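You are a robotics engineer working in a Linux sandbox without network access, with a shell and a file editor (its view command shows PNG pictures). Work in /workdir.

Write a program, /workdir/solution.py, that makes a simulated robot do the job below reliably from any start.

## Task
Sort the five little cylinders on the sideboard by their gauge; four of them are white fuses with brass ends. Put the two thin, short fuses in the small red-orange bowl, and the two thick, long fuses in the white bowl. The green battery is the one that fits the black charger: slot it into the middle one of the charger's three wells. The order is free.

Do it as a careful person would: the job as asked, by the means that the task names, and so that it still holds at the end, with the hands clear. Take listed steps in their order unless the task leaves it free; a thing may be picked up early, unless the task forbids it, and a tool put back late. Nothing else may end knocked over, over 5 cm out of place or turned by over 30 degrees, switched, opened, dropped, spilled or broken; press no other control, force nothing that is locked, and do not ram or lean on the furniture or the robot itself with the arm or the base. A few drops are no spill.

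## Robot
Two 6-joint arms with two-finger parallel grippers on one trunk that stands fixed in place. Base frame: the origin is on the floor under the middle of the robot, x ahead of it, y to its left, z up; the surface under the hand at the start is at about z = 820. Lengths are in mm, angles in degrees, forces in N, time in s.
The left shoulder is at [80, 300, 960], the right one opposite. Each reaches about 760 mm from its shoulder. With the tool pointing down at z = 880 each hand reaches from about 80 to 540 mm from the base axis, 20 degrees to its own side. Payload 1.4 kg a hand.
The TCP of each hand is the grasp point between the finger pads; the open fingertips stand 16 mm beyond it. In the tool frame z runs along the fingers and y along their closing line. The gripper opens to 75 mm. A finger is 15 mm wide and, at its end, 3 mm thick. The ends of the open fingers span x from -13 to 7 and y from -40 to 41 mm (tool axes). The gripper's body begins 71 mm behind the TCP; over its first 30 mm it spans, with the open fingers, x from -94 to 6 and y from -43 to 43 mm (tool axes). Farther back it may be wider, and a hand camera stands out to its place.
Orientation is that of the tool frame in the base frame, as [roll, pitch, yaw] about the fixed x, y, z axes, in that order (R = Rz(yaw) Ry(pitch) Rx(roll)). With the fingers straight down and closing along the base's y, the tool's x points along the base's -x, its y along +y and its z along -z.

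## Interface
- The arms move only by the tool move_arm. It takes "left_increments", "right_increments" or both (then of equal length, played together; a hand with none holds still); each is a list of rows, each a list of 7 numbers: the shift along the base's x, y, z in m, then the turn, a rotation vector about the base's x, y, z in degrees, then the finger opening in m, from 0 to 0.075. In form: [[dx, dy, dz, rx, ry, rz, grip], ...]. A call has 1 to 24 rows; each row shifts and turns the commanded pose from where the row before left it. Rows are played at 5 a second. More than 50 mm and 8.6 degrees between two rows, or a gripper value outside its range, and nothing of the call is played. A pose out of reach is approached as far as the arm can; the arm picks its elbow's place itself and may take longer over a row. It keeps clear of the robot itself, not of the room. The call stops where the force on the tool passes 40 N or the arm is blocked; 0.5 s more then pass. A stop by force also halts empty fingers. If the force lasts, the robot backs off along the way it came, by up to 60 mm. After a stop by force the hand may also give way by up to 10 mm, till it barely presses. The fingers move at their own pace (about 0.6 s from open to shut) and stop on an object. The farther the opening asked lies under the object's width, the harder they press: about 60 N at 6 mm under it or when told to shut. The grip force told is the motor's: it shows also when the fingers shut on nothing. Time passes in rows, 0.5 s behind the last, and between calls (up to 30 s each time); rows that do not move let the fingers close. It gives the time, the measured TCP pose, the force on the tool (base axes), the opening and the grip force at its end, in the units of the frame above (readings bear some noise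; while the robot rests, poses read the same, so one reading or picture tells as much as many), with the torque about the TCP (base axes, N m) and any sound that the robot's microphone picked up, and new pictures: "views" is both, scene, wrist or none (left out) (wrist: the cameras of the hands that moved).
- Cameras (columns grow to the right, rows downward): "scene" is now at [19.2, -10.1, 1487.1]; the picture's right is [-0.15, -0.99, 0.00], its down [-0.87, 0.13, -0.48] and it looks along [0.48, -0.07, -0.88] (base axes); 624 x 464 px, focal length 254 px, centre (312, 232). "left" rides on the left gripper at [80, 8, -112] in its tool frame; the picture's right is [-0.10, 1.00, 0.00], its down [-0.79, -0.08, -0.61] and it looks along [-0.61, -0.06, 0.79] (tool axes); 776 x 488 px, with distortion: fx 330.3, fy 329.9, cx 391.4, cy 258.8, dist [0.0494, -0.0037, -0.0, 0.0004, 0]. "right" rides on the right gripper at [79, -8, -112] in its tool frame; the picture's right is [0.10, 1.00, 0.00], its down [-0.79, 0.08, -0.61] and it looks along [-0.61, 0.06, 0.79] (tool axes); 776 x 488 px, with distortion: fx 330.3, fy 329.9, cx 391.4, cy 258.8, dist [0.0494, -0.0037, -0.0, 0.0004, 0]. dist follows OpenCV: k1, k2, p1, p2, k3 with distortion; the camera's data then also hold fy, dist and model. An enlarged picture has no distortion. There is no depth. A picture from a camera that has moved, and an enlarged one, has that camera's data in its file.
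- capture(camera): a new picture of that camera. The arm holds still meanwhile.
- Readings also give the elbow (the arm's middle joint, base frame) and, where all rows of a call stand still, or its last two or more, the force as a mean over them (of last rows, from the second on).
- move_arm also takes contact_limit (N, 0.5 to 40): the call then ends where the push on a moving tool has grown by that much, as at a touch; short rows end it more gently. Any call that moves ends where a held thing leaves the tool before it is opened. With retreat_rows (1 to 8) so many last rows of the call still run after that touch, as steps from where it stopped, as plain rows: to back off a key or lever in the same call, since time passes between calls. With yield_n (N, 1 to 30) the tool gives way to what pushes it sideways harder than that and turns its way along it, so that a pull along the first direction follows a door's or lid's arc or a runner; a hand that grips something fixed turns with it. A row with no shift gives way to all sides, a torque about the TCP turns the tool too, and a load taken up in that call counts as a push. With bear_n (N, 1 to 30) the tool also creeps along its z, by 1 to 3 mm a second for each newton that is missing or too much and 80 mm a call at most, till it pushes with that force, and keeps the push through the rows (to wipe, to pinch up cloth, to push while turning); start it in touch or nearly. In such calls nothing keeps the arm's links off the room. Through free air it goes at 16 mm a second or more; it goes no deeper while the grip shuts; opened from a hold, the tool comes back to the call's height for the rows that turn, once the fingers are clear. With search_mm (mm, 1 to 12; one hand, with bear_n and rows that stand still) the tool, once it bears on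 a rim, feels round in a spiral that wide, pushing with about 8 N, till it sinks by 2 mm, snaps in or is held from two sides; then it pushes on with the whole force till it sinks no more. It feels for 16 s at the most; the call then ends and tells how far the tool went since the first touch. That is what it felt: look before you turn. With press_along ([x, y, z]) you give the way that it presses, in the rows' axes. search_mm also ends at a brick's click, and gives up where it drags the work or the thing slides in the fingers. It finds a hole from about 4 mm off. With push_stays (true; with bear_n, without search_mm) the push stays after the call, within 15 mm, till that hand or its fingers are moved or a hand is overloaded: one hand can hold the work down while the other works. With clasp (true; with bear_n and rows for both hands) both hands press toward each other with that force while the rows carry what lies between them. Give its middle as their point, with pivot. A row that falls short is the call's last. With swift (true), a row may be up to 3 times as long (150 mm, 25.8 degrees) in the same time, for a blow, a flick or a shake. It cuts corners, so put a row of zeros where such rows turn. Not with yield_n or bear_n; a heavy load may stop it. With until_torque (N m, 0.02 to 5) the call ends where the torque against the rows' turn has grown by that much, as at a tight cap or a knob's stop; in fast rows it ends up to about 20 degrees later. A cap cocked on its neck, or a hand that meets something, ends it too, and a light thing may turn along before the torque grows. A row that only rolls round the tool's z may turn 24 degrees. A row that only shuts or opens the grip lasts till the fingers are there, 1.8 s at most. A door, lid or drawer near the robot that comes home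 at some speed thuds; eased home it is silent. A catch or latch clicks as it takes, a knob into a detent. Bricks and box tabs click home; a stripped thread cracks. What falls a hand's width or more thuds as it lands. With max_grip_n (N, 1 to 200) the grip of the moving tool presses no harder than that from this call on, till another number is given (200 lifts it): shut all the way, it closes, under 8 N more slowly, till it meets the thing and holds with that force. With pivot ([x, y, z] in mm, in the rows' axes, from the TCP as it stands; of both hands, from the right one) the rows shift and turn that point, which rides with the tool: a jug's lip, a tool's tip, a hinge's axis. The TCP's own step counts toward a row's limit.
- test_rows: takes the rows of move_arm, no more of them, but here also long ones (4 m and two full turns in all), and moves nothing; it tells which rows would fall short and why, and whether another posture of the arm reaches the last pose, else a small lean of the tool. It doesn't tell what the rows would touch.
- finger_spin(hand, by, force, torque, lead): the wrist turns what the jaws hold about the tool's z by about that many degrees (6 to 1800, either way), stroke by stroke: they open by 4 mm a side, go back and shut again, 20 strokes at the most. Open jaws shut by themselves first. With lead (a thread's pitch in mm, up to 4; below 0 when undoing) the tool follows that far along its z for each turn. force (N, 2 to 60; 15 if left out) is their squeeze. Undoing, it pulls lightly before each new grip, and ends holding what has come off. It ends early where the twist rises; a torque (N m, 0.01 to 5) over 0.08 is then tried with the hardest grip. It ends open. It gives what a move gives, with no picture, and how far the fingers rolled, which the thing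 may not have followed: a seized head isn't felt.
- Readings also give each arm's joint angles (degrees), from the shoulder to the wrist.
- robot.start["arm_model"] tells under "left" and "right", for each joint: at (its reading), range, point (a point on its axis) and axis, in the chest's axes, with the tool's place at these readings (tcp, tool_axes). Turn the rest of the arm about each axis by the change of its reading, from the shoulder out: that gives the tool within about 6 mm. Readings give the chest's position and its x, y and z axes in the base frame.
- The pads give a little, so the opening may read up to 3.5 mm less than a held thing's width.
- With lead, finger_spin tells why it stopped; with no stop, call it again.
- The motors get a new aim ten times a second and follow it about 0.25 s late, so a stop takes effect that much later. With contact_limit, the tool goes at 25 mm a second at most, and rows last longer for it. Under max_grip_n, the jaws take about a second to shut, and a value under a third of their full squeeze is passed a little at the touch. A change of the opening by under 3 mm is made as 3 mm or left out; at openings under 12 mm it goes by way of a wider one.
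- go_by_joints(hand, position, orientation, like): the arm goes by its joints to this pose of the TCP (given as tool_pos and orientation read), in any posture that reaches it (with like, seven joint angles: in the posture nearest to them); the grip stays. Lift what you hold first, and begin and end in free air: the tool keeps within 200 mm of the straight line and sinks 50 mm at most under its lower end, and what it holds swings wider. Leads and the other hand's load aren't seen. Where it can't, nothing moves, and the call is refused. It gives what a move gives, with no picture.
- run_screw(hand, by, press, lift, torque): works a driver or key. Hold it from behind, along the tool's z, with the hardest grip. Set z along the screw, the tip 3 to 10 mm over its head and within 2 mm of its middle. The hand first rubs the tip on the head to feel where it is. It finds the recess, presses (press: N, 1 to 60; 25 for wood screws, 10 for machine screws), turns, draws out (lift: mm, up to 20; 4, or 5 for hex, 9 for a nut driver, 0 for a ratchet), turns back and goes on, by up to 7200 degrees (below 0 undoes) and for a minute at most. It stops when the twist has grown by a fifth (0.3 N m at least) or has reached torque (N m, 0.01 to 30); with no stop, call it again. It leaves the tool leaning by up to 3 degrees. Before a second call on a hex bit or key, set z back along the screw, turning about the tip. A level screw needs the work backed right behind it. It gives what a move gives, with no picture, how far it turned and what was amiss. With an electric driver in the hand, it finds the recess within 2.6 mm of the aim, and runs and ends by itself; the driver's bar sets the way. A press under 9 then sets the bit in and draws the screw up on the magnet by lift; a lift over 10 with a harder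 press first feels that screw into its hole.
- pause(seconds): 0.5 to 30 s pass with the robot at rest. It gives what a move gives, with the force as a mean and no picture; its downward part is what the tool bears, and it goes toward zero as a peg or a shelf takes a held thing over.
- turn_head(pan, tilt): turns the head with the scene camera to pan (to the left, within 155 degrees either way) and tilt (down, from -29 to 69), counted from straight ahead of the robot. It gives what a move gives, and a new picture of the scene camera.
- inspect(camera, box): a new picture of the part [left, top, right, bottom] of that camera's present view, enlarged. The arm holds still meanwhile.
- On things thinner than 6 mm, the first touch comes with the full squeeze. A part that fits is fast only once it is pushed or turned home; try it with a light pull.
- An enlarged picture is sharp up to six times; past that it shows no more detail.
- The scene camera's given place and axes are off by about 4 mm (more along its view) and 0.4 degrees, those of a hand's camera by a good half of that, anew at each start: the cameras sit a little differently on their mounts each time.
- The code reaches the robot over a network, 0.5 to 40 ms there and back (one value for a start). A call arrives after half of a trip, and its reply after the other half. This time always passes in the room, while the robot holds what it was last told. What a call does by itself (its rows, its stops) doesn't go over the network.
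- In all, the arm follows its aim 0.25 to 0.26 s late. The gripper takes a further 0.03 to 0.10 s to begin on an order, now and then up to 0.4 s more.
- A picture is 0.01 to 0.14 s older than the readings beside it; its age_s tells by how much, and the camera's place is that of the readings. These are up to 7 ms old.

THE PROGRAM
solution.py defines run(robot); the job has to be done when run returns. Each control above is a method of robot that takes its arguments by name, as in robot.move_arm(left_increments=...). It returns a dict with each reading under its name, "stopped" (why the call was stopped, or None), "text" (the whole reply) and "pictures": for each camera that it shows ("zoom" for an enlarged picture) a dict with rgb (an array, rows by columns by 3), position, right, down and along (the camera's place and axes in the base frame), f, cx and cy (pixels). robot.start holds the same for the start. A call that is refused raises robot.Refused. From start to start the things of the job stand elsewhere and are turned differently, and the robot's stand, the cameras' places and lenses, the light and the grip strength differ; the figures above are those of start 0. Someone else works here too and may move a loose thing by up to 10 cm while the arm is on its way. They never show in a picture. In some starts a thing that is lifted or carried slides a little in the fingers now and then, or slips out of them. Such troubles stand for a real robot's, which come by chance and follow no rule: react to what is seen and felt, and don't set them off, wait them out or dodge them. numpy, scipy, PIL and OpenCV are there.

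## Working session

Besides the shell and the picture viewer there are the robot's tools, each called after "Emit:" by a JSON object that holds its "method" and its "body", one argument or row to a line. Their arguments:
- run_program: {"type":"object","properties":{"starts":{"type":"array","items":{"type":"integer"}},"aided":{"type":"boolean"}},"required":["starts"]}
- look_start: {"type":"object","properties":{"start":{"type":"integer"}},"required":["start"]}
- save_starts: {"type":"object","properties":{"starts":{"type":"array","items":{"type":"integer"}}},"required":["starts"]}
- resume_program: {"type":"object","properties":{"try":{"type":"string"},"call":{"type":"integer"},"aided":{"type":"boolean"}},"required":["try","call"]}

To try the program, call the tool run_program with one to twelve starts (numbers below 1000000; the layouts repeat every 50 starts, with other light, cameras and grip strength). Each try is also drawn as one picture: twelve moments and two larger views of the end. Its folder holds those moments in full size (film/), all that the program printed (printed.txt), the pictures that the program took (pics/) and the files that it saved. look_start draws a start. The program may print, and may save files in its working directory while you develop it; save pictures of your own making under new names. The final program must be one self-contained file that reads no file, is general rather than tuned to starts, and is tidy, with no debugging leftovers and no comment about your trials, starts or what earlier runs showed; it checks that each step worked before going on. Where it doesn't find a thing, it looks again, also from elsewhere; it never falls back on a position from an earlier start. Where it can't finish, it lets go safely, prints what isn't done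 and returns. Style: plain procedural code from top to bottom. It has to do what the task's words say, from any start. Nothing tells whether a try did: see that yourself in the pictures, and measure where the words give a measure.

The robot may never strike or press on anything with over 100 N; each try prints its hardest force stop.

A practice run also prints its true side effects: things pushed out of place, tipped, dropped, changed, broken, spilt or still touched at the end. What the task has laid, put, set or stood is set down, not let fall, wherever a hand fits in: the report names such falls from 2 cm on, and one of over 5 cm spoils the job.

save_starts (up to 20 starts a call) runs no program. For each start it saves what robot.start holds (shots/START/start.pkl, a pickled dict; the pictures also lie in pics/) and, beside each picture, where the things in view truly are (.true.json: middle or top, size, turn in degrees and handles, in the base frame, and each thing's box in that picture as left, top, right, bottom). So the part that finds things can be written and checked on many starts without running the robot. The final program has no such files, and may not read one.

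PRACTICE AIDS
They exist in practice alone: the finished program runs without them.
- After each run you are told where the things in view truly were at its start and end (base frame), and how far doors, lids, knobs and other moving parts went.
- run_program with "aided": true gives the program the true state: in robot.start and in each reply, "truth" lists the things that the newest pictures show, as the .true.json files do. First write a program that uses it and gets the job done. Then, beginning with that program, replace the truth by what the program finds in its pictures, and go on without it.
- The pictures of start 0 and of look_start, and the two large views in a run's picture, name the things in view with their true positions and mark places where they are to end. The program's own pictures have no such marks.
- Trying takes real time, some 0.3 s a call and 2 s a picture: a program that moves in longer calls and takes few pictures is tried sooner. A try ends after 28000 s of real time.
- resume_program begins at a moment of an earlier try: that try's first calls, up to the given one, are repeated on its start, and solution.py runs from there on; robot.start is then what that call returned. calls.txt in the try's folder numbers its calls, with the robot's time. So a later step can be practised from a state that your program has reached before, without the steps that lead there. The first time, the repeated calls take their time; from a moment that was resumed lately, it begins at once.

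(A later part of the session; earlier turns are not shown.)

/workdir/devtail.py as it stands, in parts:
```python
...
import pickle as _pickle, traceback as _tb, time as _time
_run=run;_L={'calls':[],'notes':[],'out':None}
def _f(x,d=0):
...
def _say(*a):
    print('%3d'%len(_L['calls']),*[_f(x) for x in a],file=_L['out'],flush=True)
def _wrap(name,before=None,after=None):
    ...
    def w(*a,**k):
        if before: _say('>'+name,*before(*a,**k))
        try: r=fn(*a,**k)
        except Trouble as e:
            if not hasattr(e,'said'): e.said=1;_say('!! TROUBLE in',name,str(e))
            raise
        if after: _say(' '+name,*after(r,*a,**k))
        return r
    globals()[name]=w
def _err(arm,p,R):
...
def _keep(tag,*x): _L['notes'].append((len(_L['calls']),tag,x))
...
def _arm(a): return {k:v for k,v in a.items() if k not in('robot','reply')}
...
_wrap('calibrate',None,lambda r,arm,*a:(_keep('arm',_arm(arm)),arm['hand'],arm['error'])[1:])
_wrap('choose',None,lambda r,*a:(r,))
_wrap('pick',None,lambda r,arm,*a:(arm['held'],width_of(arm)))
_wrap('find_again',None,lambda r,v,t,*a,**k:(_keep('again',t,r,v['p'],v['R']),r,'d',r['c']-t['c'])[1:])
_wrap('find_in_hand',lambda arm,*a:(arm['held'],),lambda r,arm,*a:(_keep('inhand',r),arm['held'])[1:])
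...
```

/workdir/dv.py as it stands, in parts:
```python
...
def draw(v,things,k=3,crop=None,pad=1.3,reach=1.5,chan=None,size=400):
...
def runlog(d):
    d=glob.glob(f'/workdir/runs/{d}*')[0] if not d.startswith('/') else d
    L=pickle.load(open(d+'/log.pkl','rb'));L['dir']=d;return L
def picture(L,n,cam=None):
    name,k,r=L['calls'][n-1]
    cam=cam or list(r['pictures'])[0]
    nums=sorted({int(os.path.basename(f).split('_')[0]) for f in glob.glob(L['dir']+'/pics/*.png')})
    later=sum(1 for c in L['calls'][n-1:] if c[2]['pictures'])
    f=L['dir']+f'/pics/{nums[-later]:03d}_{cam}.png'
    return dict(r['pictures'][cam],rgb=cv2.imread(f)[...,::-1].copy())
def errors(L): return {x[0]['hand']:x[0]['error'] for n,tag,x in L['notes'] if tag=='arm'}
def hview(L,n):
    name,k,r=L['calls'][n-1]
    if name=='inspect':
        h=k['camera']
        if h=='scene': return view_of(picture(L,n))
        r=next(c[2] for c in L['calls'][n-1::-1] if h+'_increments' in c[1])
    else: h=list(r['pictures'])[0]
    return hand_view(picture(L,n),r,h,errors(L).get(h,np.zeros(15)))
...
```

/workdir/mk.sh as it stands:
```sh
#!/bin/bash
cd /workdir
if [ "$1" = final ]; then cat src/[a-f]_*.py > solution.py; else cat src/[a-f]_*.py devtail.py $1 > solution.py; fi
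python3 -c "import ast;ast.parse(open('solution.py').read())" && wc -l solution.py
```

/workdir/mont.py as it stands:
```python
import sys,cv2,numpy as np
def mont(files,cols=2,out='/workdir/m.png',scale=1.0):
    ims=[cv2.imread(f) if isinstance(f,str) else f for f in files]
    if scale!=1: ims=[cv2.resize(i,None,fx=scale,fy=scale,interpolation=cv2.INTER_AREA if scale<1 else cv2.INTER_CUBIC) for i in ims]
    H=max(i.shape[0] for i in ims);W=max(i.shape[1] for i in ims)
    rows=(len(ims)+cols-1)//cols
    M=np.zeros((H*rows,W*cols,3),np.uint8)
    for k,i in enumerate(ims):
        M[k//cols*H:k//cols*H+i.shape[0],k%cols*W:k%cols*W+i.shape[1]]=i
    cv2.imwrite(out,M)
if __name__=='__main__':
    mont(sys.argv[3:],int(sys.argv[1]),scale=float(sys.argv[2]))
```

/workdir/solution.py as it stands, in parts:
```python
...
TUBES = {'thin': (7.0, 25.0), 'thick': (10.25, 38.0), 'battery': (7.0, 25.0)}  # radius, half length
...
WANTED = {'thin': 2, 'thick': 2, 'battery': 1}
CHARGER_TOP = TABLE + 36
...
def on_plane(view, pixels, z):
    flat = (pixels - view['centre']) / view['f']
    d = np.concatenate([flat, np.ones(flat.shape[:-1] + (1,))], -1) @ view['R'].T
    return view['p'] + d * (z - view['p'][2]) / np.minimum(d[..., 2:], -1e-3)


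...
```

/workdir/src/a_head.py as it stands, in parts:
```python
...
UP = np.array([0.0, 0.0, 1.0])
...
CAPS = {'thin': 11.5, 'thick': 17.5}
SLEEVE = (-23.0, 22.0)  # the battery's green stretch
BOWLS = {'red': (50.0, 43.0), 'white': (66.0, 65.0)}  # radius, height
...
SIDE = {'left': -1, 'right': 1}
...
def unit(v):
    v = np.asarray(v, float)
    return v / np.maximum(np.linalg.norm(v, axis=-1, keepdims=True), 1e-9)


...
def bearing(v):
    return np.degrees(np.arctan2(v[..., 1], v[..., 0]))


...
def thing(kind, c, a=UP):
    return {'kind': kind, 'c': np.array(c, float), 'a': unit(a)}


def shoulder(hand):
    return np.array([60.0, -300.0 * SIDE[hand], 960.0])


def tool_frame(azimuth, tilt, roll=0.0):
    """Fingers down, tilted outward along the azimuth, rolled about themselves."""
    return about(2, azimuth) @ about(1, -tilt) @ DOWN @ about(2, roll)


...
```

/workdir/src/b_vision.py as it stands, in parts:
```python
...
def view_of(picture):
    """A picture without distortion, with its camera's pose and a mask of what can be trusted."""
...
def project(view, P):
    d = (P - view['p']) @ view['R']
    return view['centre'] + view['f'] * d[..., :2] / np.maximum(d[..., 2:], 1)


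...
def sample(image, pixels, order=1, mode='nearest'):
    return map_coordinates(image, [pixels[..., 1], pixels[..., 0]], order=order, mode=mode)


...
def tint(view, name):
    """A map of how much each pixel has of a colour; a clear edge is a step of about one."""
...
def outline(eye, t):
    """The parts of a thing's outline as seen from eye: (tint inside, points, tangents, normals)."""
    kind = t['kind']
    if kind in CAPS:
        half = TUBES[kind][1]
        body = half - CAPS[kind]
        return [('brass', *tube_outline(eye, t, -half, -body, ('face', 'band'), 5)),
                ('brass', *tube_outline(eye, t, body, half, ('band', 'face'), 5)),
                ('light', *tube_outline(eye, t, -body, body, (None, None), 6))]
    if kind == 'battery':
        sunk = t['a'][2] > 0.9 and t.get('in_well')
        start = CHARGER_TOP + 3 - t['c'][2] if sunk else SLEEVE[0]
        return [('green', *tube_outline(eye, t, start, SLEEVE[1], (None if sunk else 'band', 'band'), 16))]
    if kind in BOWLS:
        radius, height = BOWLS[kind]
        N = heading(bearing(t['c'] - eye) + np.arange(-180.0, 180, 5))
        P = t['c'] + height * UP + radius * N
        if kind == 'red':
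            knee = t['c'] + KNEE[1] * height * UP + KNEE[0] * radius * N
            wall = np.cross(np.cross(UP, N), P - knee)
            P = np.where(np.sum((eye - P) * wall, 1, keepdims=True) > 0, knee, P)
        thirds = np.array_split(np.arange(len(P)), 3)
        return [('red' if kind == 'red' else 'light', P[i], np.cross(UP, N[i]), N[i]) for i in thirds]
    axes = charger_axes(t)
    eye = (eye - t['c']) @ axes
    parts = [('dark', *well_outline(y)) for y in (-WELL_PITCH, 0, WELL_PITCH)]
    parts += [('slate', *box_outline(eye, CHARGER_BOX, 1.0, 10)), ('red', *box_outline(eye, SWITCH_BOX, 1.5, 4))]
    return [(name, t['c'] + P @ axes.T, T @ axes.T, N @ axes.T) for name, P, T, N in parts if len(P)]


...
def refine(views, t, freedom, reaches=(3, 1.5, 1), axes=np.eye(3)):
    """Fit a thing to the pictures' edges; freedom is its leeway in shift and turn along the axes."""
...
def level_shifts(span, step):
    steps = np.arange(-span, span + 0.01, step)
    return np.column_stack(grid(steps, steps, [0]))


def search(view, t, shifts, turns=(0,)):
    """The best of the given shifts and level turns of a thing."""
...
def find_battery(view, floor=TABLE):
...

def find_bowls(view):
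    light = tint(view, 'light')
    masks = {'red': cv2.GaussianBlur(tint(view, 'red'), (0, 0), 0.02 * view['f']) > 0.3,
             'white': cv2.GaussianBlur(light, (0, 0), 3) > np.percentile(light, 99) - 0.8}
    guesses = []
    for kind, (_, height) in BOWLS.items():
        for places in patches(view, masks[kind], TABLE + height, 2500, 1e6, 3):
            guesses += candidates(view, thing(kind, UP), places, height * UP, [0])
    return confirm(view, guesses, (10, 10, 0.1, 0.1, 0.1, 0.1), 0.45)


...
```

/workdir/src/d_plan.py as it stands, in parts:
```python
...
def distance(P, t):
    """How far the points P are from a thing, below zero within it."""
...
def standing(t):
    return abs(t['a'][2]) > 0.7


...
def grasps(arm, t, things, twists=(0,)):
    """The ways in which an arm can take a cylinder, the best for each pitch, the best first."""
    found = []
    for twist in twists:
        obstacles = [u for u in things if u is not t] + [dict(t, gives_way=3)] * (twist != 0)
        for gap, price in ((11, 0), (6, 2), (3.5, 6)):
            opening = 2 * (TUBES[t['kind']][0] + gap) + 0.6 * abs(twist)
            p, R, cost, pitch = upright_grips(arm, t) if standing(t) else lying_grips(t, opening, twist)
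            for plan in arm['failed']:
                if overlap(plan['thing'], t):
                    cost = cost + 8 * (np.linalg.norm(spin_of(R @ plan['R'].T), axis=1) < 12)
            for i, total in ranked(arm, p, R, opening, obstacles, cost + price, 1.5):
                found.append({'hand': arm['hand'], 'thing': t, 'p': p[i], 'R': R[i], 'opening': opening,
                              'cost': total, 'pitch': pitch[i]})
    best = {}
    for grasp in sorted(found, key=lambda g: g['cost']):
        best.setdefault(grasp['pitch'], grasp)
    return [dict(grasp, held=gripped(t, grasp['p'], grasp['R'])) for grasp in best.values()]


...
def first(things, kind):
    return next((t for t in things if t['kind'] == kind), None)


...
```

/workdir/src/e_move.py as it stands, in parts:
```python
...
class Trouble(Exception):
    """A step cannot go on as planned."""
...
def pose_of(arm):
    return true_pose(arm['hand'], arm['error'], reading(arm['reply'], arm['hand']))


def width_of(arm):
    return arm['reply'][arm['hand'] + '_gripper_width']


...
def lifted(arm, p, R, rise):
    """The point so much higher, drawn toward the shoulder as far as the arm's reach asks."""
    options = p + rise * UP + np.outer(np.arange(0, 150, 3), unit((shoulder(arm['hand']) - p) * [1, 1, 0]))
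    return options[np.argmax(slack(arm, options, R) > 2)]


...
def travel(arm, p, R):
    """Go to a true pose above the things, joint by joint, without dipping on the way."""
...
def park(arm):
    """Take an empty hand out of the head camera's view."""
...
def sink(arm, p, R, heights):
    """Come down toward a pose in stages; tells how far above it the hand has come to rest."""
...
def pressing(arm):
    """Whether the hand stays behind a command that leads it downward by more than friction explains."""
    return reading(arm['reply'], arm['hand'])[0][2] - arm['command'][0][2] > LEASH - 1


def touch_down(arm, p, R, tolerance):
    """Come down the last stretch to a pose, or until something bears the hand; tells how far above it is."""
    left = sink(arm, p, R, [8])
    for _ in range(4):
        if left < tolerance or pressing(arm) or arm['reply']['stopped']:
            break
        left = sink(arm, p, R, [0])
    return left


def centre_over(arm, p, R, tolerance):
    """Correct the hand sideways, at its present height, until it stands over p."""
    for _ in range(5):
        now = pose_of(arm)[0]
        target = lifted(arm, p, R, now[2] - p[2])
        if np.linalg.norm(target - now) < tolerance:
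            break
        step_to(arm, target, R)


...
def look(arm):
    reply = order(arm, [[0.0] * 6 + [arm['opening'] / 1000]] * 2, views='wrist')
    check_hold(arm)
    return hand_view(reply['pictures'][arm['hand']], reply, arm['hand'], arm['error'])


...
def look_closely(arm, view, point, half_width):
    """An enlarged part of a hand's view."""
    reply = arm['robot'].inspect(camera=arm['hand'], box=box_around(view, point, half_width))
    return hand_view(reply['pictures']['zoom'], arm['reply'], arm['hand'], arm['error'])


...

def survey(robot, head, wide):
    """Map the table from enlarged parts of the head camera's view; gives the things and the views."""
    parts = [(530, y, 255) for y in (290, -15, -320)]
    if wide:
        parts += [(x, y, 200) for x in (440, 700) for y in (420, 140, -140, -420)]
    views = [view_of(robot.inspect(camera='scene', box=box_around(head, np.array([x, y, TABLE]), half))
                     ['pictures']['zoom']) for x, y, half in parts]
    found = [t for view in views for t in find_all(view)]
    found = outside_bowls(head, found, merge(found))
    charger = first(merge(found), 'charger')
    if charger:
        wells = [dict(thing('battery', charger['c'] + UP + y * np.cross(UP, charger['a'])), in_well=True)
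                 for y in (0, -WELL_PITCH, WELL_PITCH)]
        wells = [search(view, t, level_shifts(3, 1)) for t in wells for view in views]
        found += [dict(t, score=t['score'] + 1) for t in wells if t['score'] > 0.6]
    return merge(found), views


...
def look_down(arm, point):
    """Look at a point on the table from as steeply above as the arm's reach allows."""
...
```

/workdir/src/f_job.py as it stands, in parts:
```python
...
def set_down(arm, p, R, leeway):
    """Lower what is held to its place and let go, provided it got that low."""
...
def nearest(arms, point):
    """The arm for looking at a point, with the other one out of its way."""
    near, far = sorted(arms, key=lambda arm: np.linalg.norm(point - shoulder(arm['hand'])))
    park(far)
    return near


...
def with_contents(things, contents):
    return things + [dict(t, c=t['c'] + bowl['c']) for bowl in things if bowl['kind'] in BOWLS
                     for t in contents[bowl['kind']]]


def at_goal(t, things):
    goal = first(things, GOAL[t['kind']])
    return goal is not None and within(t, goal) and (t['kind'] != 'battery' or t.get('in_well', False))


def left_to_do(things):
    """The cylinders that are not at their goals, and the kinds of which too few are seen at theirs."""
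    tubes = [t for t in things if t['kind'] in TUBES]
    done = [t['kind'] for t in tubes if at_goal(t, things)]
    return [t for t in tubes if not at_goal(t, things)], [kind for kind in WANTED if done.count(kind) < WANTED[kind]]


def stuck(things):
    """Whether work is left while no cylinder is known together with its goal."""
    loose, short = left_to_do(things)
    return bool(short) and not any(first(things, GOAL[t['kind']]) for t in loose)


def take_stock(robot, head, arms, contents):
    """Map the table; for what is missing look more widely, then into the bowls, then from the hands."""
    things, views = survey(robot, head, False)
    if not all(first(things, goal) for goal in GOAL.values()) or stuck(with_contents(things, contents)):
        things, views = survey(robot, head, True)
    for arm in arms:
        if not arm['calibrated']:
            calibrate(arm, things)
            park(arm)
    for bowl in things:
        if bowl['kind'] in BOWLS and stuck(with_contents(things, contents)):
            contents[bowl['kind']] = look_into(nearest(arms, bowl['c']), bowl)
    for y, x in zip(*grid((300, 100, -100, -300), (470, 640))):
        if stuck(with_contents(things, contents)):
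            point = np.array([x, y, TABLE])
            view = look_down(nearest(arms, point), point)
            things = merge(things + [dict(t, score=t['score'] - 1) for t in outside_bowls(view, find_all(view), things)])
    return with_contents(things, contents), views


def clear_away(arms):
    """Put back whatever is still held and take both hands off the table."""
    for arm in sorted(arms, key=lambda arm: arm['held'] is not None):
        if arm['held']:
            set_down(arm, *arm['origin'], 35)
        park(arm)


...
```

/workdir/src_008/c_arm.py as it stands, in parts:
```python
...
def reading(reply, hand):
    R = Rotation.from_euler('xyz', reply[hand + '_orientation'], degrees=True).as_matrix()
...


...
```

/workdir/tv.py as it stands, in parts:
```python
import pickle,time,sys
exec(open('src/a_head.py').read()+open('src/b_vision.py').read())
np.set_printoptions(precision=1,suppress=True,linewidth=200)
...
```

View /workdir/m.png

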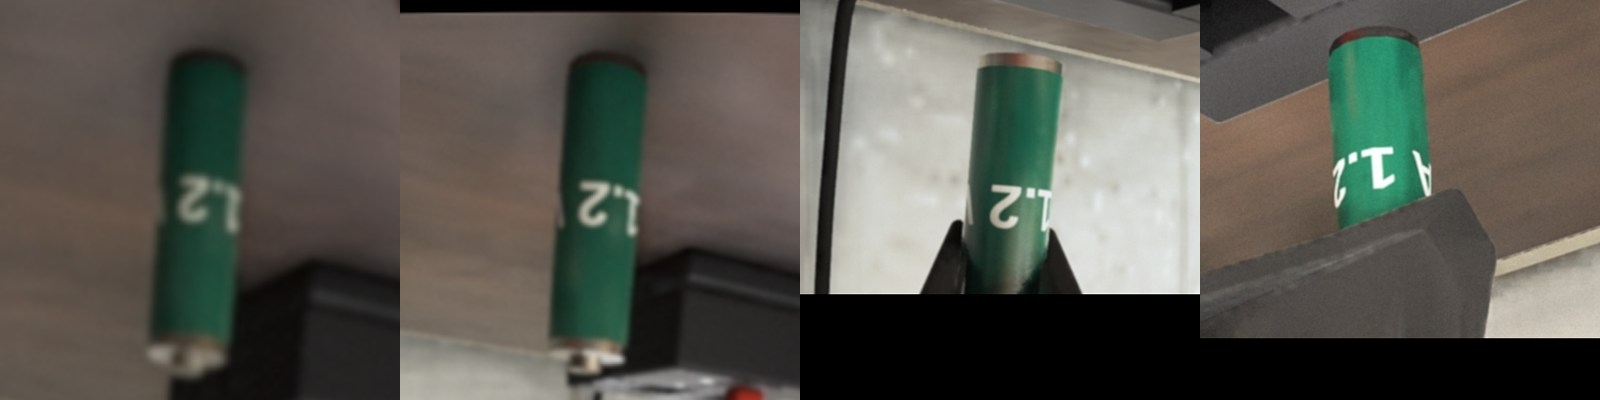

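```bash
cd /workdir && python3 - <<'EOF'
from dv import *
L=runlog('009');E=errors(L)
open('exp5.py','w').write(f'''
def experiment(robot):
    E={{h:np.array(e) for h,e in { {h:[round(float(x),3) for x in e] for h,e in E.items()} }.items()}}
    arms = [{{'robot': robot, 'hand': hand, 'reply': robot.start, 'command': reading(robot.start, hand)[:2],
             'error': E[hand], 'calibrated': True, 'opening': 75.0, 'held': None, 'failed': []}} for hand in SIDE]
    left,arm=arms
    for a in arms: _keep('arm',_arm(a))
    arm['opening']=0.0;arm['held']=thing('battery',[14,0,9.5],[-0.87,0,-0.5])
    R=tool_frame(35.,5.)
    a=R@arm['held']['a'];_say(a)
    p=np.array([545.,-20,820+25*a[2]+7*np.sqrt(1-a[2]**2)+1])-R@arm['held']['c']
    set_down(arm,p,R,30)
    head = view_of(robot.turn_head(pan=0, tilt=52)['pictures']['scene'])
    park(arm)
    things,views=survey(robot,head,False)
    _say([find_battery(v) for v in views])
    t=first(things,'battery')
    for one in arms:
        v=look_down(one,t['c']);f=find_battery(v);_say(f)
        look_closely(one,v,f[0]['c'] if f else t['c'],40)
        for swing in (-50,0,50):
            R=tool_frame(bearing(t['c']-shoulder(one['hand']))+swing,15.)
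            p=t['c']+95*UP-30*unit(R[:,2]*[1,1,0])
            travel(one,lifted(one,p,R,0),R);v=look(one);f=find_battery(v);_say(f)
            look_closely(one,v,f[0]['c'] if f else t['c'],40)
        park(one)
''')
EOF
./mk.sh exp5.py; sed -n 53,58p runs/009_start0/calls.txt
```

```text
1554 solution.py
53 129.8 s move_arm
54 131.1 s move_arm
55 133.2 s move_arm
56 134.1 s move_arm
57 137.1 s move_arm
58 138.0 s move_arm
```

Emit:
{"method": "resume_program", "body": {
  "try": "009_start0",
  "call": 56,
  "aided": true
}}

```text
start 0: the program ran to its end; ended at 218 s after 45 calls; force stops 0; side effects: none; picture: runs/010_start0/film.png
truly, at the start (base frame, mm): 30 A cartridge fuse middle [430.0, -138.0, 827.0], turned 7.0 degrees; salsa bowl middle [451.0, -296.0, 842.0], turned -140.0 degrees; 30 A cartridge fuse middle [478.0, -65.0, 827.0], turned -3.0 degrees; 60 A cartridge fuse middle [515.0, -171.0, 830.0], turned -75.0 degrees; soup bowl middle [473.0, 263.0, 852.0], turned 18.0 degrees; 60 A cartridge fuse middle [492.0, 106.0, 830.0], turned -92.0 degrees; rechargeable battery middle [535.0, -95.0, 845.0], turned -120.0 degrees; charger well 2 top [650.0, 20.0, 832.0], turned -90.0 degrees; key card middle [490.0, 530.0, 821.0], turned 102.0 degrees; games drawer middle [546.0, -90.0, 713.0], slid to 0.0 (shut 0.0, open 312.0); router middle [730.0, -280.0, 905.0], turned -90.0 degrees; sideboard top drawer middle [537.0, 417.0, 652.0], slid to 0.0 (shut 0.0, open 312.0); charger switch middle [612.0, 0.0, 863.0], slid to 0.0 (shut 0.0, open 14.0); safe door middle [520.0, -640.0, 942.0], turned to 0.0 degrees (shut 0.0, open 100.0); mosquito vaporiser middle [680.0, 240.0, 835.0], turned -90.0 degrees; bedding drawer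 middle [545.0, -607.0, 713.0], slid to 0.0 (shut 0.0, open 312.0)
truly, at the end (base frame, mm): 30 A cartridge fuse middle [430.0, -138.0, 827.0], turned 7.0 degrees; salsa bowl middle [451.0, -296.0, 842.0], turned -140.0 degrees; 30 A cartridge fuse middle [484.0, -66.0, 827.0], turned -4.0 degrees; 60 A cartridge fuse middle [515.0, -171.0, 830.0], turned -75.0 degrees; soup bowl middle [473.0, 263.0, 852.0], turned 18.0 degrees; 60 A cartridge fuse middle [492.0, 106.0, 830.0], turned -92.0 degrees; rechargeable battery middle [470.0, -52.0, 835.0], turned -90.0 degrees; charger well 2 top [650.0, 20.0, 832.0], turned -90.0 degrees; key card middle [490.0, 530.0, 821.0], turned 102.0 degrees; safe key 1 middle [509.0, -576.0, 970.0], slid to -0.0 (shut 0.0, open 2.0); safe key 4 middle [509.0, -576.0, 938.0], slid to -0.0 (shut 0.0, open 2.0); safe key 7 middle [509.0, -576.0, 906.0], slid to -0.0 (shut 0.0, open 2.0); safe key 2 middle [509.0, -610.0, 970.0], slid to -0.0 (shut 0.0, open 2.0); safe key C middle [509.0, -576.0, 874.0], slid to -0.0 (shut 0.0, open 2.0); safe key 5 middle [509.0, -610.0, 938.0], slid to -0.0 (shut 0.0, open 2.0); safe key 8 middle [509.0, -610.0, 906.0], slid to -0.0 (shut 0.0, open 2.0)
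truly, parts that move: games drawer slides from 0 (shut) to 312 (open) mm: 0 at the start, 0 to 0 on the way, 0 at the end; sideboard top drawer slides from 0 (shut) to 312 (open) mm: 0 at the start, 0 to 0 on the way, 0 at the end; charger switch slides from 0 (shut) to 14 (open) mm: 0 at the start, 0 to 0 on the way, 0 at the end; safe door turns from 0 (shut) to 100 (open) degrees: 0 at the start, 0 to 0 on the way, 0 at the end; bedding drawer slides from 0 (shut) to 312 (open) mm: 0 at the start, 0 to 0 on the way, 0 at the end; torch switch slides from 0 (shut) to 14 (open) mm: 0 at the start, 0 to 0 on the way, 0 at the end; safe key 1 slides from 0 (shut) to 2 (open) mm: -0 at the start, -0 to -0 on the way, -0 at the end; safe key 4 slides from 0 (shut) to 2 (open) mm: -0 at the start, -0 to -0 on the way, -0 at the end
```

```bash
cd /workdir; cat runs/010_start0/out.txt | cut -c1-330; cat > q.py <<'EOF'
from dv import *
L=runlog('010')
ims=[cv2.resize(picture(L,n+1)['rgb'][...,::-1],(465,293)) for n,c in enumerate(L['calls']) if c[0]=='inspect' and c[1]['camera']!='scene']
ims.append(cv2.resize([picture(L,n+1)['rgb'][...,::-1] for n,c in enumerate(L['calls']) if c[0]=='inspect'][1],(465,293)))
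mont(ims,3)
EOF
python3 q.py
```

```text
  0 [0.67 0.47 0.57]
  0 >set_down <battery [545.0 -20.0 841.0] [0.67 0.47 0.57] > [0.07 0.05 -1.00]
  4  centre_over [-102.1 -59.6 92.5] [0.03 0.02 0.29]
  5  sink (30) [-75.5 -43.4 36.2] [0.13 -0.28 0.18] lead [-1.9 -1.1 -15.1] F [3.0 2.3 -0.40]
  6  sink (8) [-66.7 -38.4 6.6] [0.21 -0.22 0.09] lead [-2.7 -1.8 -13.7] F [-9.9 -6.0 -0.20]
  7  sink (0) [-67.3 -38.0 -0.04] [-0.04 0.10 0.09] lead [-2.9 -2.9 -13.7] F [8.7 5.3 4.0]
 15  survey (<charger [649.1 15.3 856.0] [1.00 0.00 0.00] 0.93> <thin [431.0 -143.0 827.0] [0.12 -0.99 -0.00] 0.90> <battery [471.5 -60.4 827.0] [0.90 0.43 -0.00] 0.88> <red [451.1 -301.1 820.0] [0.00 -0.00 1.00] 0.86> <thick [516.5 -176.2 830.2] [-0.97 -0.25 0.00] 0.85> <white [472.3 257.8 820.0] [-0.00 0.00 1.00] 0.83> <thick 
 15 (() (<battery [475.5 -57.9 827.0] [0.89 0.45 0.00] 0.86>) (<battery [471.5 -60.4 827.0] [0.90 0.43 -0.00] 0.88>))
 18 (<battery [470.9 -63.8 827.0] [0.94 0.35 0.00] 0.99>)
 21 (<battery [464.6 -64.9 827.0] [0.95 0.31 0.00] 0.77>)
 24 (<battery [471.6 -64.1 827.0] [0.94 0.34 0.00] 0.99>)
 27 (<battery [477.9 -58.8 827.0] [0.89 0.45 -0.00] 0.86>)
 33 (<battery [459.8 -63.3 845.0] [0.00 0.00 1.00] 0.82> <battery [468.5 -57.2 827.0] [0.82 0.58 0.00] 0.84>)
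 36 (<battery [475.4 -56.6 827.0] [0.91 0.42 0.00] 0.85>)
 39 (<battery [461.3 -62.9 845.0] [-0.00 0.00 1.00] 0.83> <battery [477.8 -51.7 827.0] [0.83 0.57 0.00] 0.86>)
 42 (<battery [471.1 -52.3 827.0] [0.70 0.71 0.00] 0.82>)
 45 cpu 5.36
```

View /workdir/m.png

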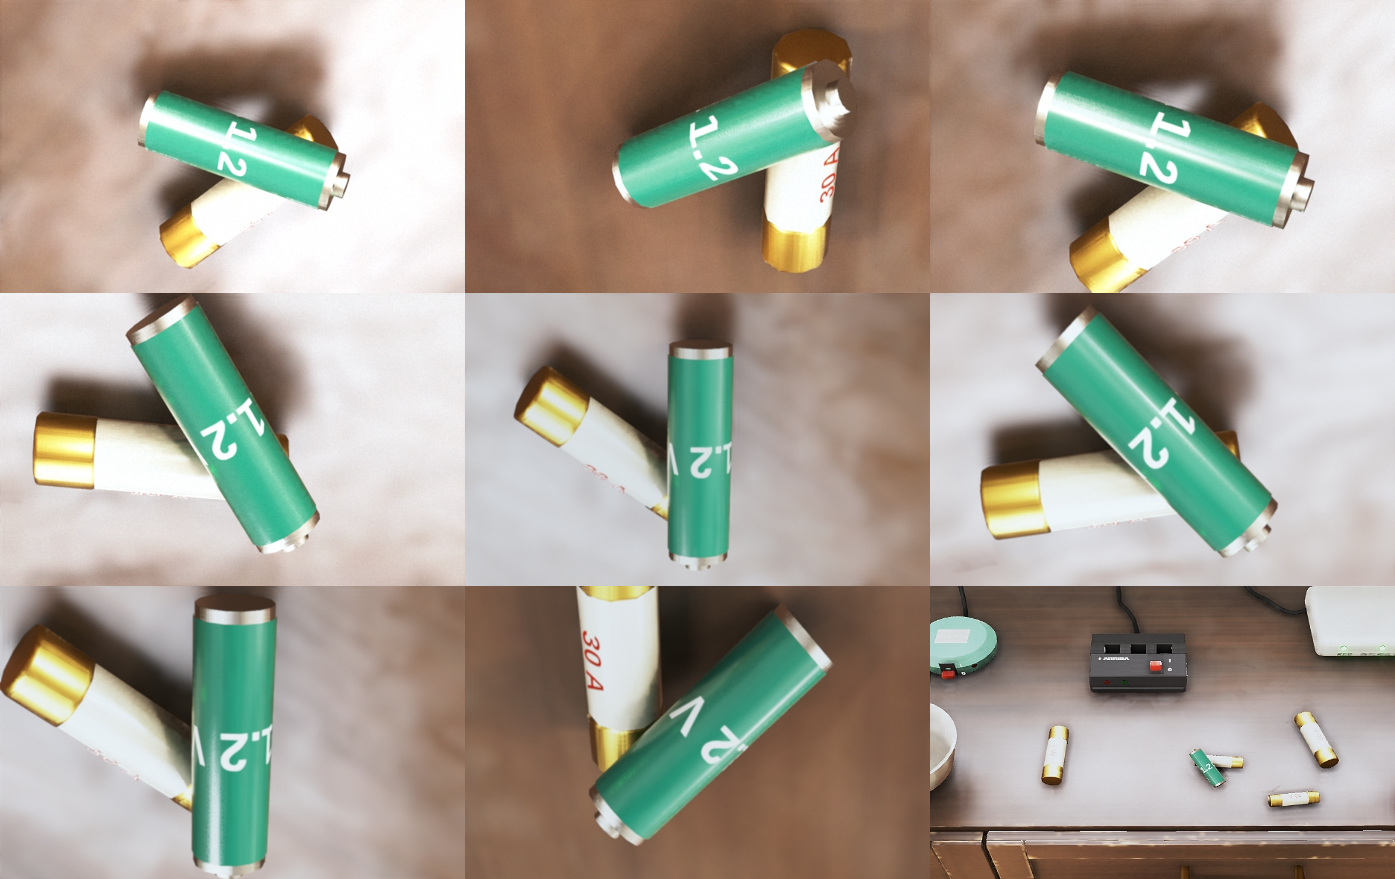

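```bash
cd /workdir && python3 - <<'EOF'
def sub(f,a,b):
    s=open(f).read(); assert s.count(a)==1,(f,a,s.count(a)); open(f,'w').write(s.replace(a,b))
sub('src/a_head.py',"SLEEVE = (-23.0, 22.0)  # the battery's green stretch","SLEEVE = 22.5  # half the length of the battery's green stretch")
sub('src/b_vision.py',"if sunk else SLEEVE[0]","if sunk else -SLEEVE")
sub('src/b_vision.py',"start, SLEEVE[1],","start, SLEEVE,")
sub('src/b_vision.py',"def find_bowls(view):",'''def nub_contrast(view, c, a):
    """How clearly the picture shows the sides of a nub on the battery's end along a."""
    along, aside = np.meshgrid(np.arange(2.4, 4.1, 0.2), np.arange(-3.75, 3.8, 0.25), indexing='ij')
    P = c + (SLEEVE + along[..., None]) * a + aside[..., None] * unit(np.cross(a, c - view['p']))
    return np.abs(np.diff(sample(tint(view, 'light'), project(view, P)).mean(0))).sum()


def find_bowls(view):''')
EOF
cat > q.py <<'EOF'
from dv import *
L=runlog('010')
ims=[]
for n,c in enumerate(L['calls']):
    if c[0]=='inspect' and c[1]['camera']!='scene':
        v=hview(L,n+1);v['clear']=v['whole']
        t=thing('battery',[470.5,-57,835],[0.8,0.45,0.4])
        t=search(v,t,level_shifts(8,1),range(-12,13,4))
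        t=refine([v],t,(5,5,5,8,8,8),(3,2,1))
        print(t['c'],t['a']*10,'%.2f'%t['score'],'facing %.0f'%np.degrees(np.arcsin(unit(v['p']-t['c'])@t['a'])),'+ %.2f  - %.2f'%(nub_contrast(v,t['c'],t['a']),nub_contrast(v,t['c'],-t['a'])))
        im=draw(v,[t],k=0.6,reach=0)
        for s in (1,-1):
            ac=unit(np.cross(t['a'],t['c']-v['p']))
            q=project(v,np.array([t['c']+s*(22.5+al)*t['a']+x*ac for al,x in ((2.4,-3.75),(4,-3.75),(4,3.75),(2.4,3.75))]))*0.6
            cv2.polylines(im,[q.round().astype(np.int32)],True,(0,0,255))
        ims.append(im)
mont(ims,3)
EOF
python3 q.py
```

```text
[468.2 -59.1 835. ] [7.2 5.6 4.1] 0.88 facing 15 + 3.82  - 0.73
[469.5 -56.4 835.6] [7.5 5.5 3.6] 0.87 facing 37 + 2.84  - 1.71
[468.5 -59.1 835.3] [7.2 5.6 4.1] 0.88 facing 15 + 4.18  - 0.98
[469.  -60.4 833.8] [8.  5.2 3. ] 0.93 facing -15 + 1.11  - 1.62
[468.  -57.8 834.2] [7.9 5.6 2.6] 1.00 facing -18 + 0.98  - 0.35
[469.2 -56.5 832.9] [8.1 5.2 2.8] 0.95 facing -9 + 1.22  - 1.49
[468.8 -58.3 834.9] [7.9 5.5 2.9] 0.99 facing -22 + 1.64  - 0.22
[468.9 -59.4 833.9] [7.6 6.  2.4] 0.94 facing -13 + 1.06  - 0.15
```

View /workdir/m.png

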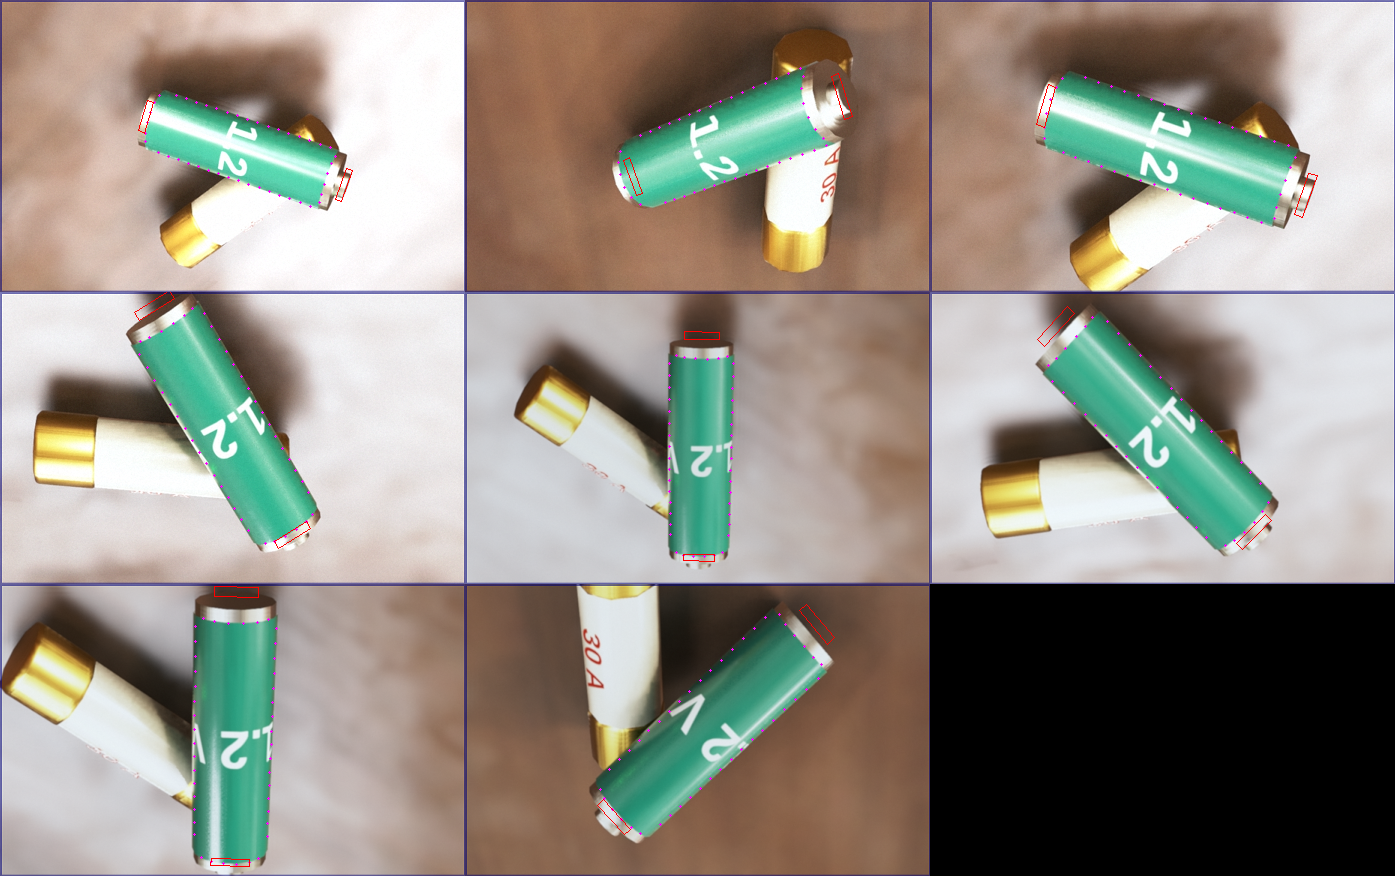

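```bash
cd /workdir && python3 - <<'EOF'
def cut(f,a,b,new):
    s=open(f).read(); i=s.index(a); j=s.index(b,i) if b else len(s); open(f,'w').write(s[:i]+new+s[j:])
cut('src/b_vision.py',"def nub_contrast","def find_bowls",'''def nub_contrast(view, c, a):
    """How clearly the picture shows a nub standing out of the battery's end along a."""
    sight = unit(c + SLEEVE * a - view['p'])
    along, aside = np.meshgrid(np.arange(2.6, 3.7, 0.2), np.arange(-3.5, 3.6, 0.25), indexing='ij')
    along = along + SLEEVE + 6 * max(sight @ a, 0)
    P = c + along[..., None] * a + aside[..., None] * unit(np.cross(a, sight))
    profile = sample(tint(view, 'light'), project(view, P)).mean(0)
    return np.abs(np.diff(profile)).sum() - abs(profile[-1] - profile[0])


''')
EOF
python3 q.py
```

```text
[468.2 -59.1 835. ] [7.2 5.6 4.1] 0.88 facing 15 + 4.12  - 0.01
[469.5 -56.4 835.6] [7.5 5.5 3.6] 0.87 facing 37 + 3.24  - 0.80
[468.5 -59.1 835.3] [7.2 5.6 4.1] 0.88 facing 15 + 4.64  - 0.27
[469.  -60.4 833.8] [8.  5.2 3. ] 0.93 facing -15 + 2.14  - 0.06
[468.  -57.8 834.2] [7.9 5.6 2.6] 1.00 facing -18 + 2.08  - 0.19
[469.2 -56.5 832.9] [8.1 5.2 2.8] 0.95 facing -9 + 3.53  - 0.00
[468.8 -58.3 834.9] [7.9 5.5 2.9] 0.99 facing -22 + 1.14  - 0.17
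[468.9 -59.4 833.9] [7.6 6.  2.4] 0.94 facing -13 + 3.29  - 0.01
```

```bash
cd /workdir && python3 - <<'EOF'
def sub(f,a,b):
    s=open(f).read(); assert s.count(a)==1,(f,a,s.count(a)); open(f,'w').write(s.replace(a,b))
def cut(f,a,b,new):
    s=open(f).read(); i=s.index(a); j=s.index(b,i) if b else len(s); open(f,'w').write(s[:i]+new+s[j:])
f='src/e_move.py'
cut(f,"def touch_down(","def centre_over",'''def touch_down(arm, p, R, tolerance):
    """Come down the last stretch to a pose, or until something bears the hand; tells how far off it is."""
    sink(arm, p, R, [8])
    for _ in range(5):
        if pressing(arm) or arm['reply']['stopped']:
            break
        if sink(arm, p, R, [0]) < tolerance and np.linalg.norm((pose_of(arm)[0] - p)[:2]) < 2:
            break
    offset = pose_of(arm)[0] - p
    return max(offset[2], np.hypot(*offset[:2]))


''')
open(f,'a').write('''

def examine(arm, battery):
    """Tell from above whether the battery stands or lies, and find the plus end of a lying one."""
    floor = battery['c'][2] - (25 if standing(battery) else 7)
    view = look_closely(arm, look_down(arm, battery['c']), battery['c'], 60)
    found = find_battery(view, floor)
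    lying = [t for t in found if not standing(t) and t['score'] > 0.7]
    if not lying:
        if standing(battery):
            return battery
        if not any(standing(t) for t in found):
            raise Trouble('the battery is not where it was')
        return found[0]
    fitted = refine([view], lying[0], (5, 5, 5, 4, 4, 4))
    way = max((1, -1), key=lambda way: nub_contrast(view, fitted['c'], way * fitted['a']))
    return dict(lying[0], a=way * lying[0]['a'])
''')
sub(f,'''    if charger:
        wells =''','''    if charger:
        found = [on_charger(head, t, charger) for t in found]
        wells =''')
sub(f,'''def survey(''','''def on_charger(view, t, charger):
    """A lying cylinder that is seen against the charger's top lies on it, not on the table."""
    if t['kind'] not in TUBES or standing(t):
        return t
    c = on_plane(view, project(view, t['c']), CHARGER_TOP + TUBES[t['kind']][0])
    return dict(t, c=c) if distance(c - 12 * UP, charger) < 0 else t


def survey(''')
f='src/d_plan.py'
sub(f,"cost = cost + 8 * (np.linalg","cost = cost + 3 + 8 * (np.linalg")
f='src/f_job.py'
sub(f,'''    return with_contents(things, contents), views
''','''    things = with_contents(things, contents)
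    battery = first(things, 'battery')
    mishandled = any(plan['thing']['kind'] == 'battery' for arm in arms for plan in arm['failed'])
    if battery and not battery.get('in_well') and (mishandled or not standing(battery)):
        battery.update(examine(nearest(arms, battery['c']), battery))
    return things, views
''')
sub(f,"set_down(arm, *arm['origin'], 35)","set_down(arm, *arm['origin'], np.inf)")
cut(f,"def left_to_do(","def stuck",'''def left_to_do(things):
    """The cylinders that are not at their goals, and the kinds that are not seen to be all at theirs."""
    tubes = [t for t in things if t['kind'] in TUBES]
    loose = [t for t in tubes if not at_goal(t, things)]
    done = [t['kind'] for t in tubes if at_goal(t, things)]
    return loose, [kind for kind in WANTED if done.count(kind) < WANTED[kind] or first(loose, kind)]


''')
sub('devtail.py',"_wrap('choose',","_wrap('examine',None,lambda r,*a:(r,))\n_wrap('choose',")
sub('devtail.py',"_wrap('pick',None,lambda r,arm,*a:(arm['held'],width_of(arm)))","_wrap('pick',None,lambda r,arm,*a:(arm['held'],width_of(arm)))\n_wrap('fit_error',None,lambda r,h,e,s:(np.array(r[1]),) if len(s)>=6 else ())")
sub('devtail.py',"if after: _say(' '+name,*after(r,*a,**k))","if after:\n            x=after(r,*a,**k)\n            if len(x): _say(' '+name,*x)")
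sub('devtail.py',"_run=run;","cv2.setNumThreads(1)\n_run=run;")
EOF
./mk.sh; python3 -m pyflakes solution.py 2>&1 | head
```

```text
1577 solution.py
python3.13: No module named pyflakes
```

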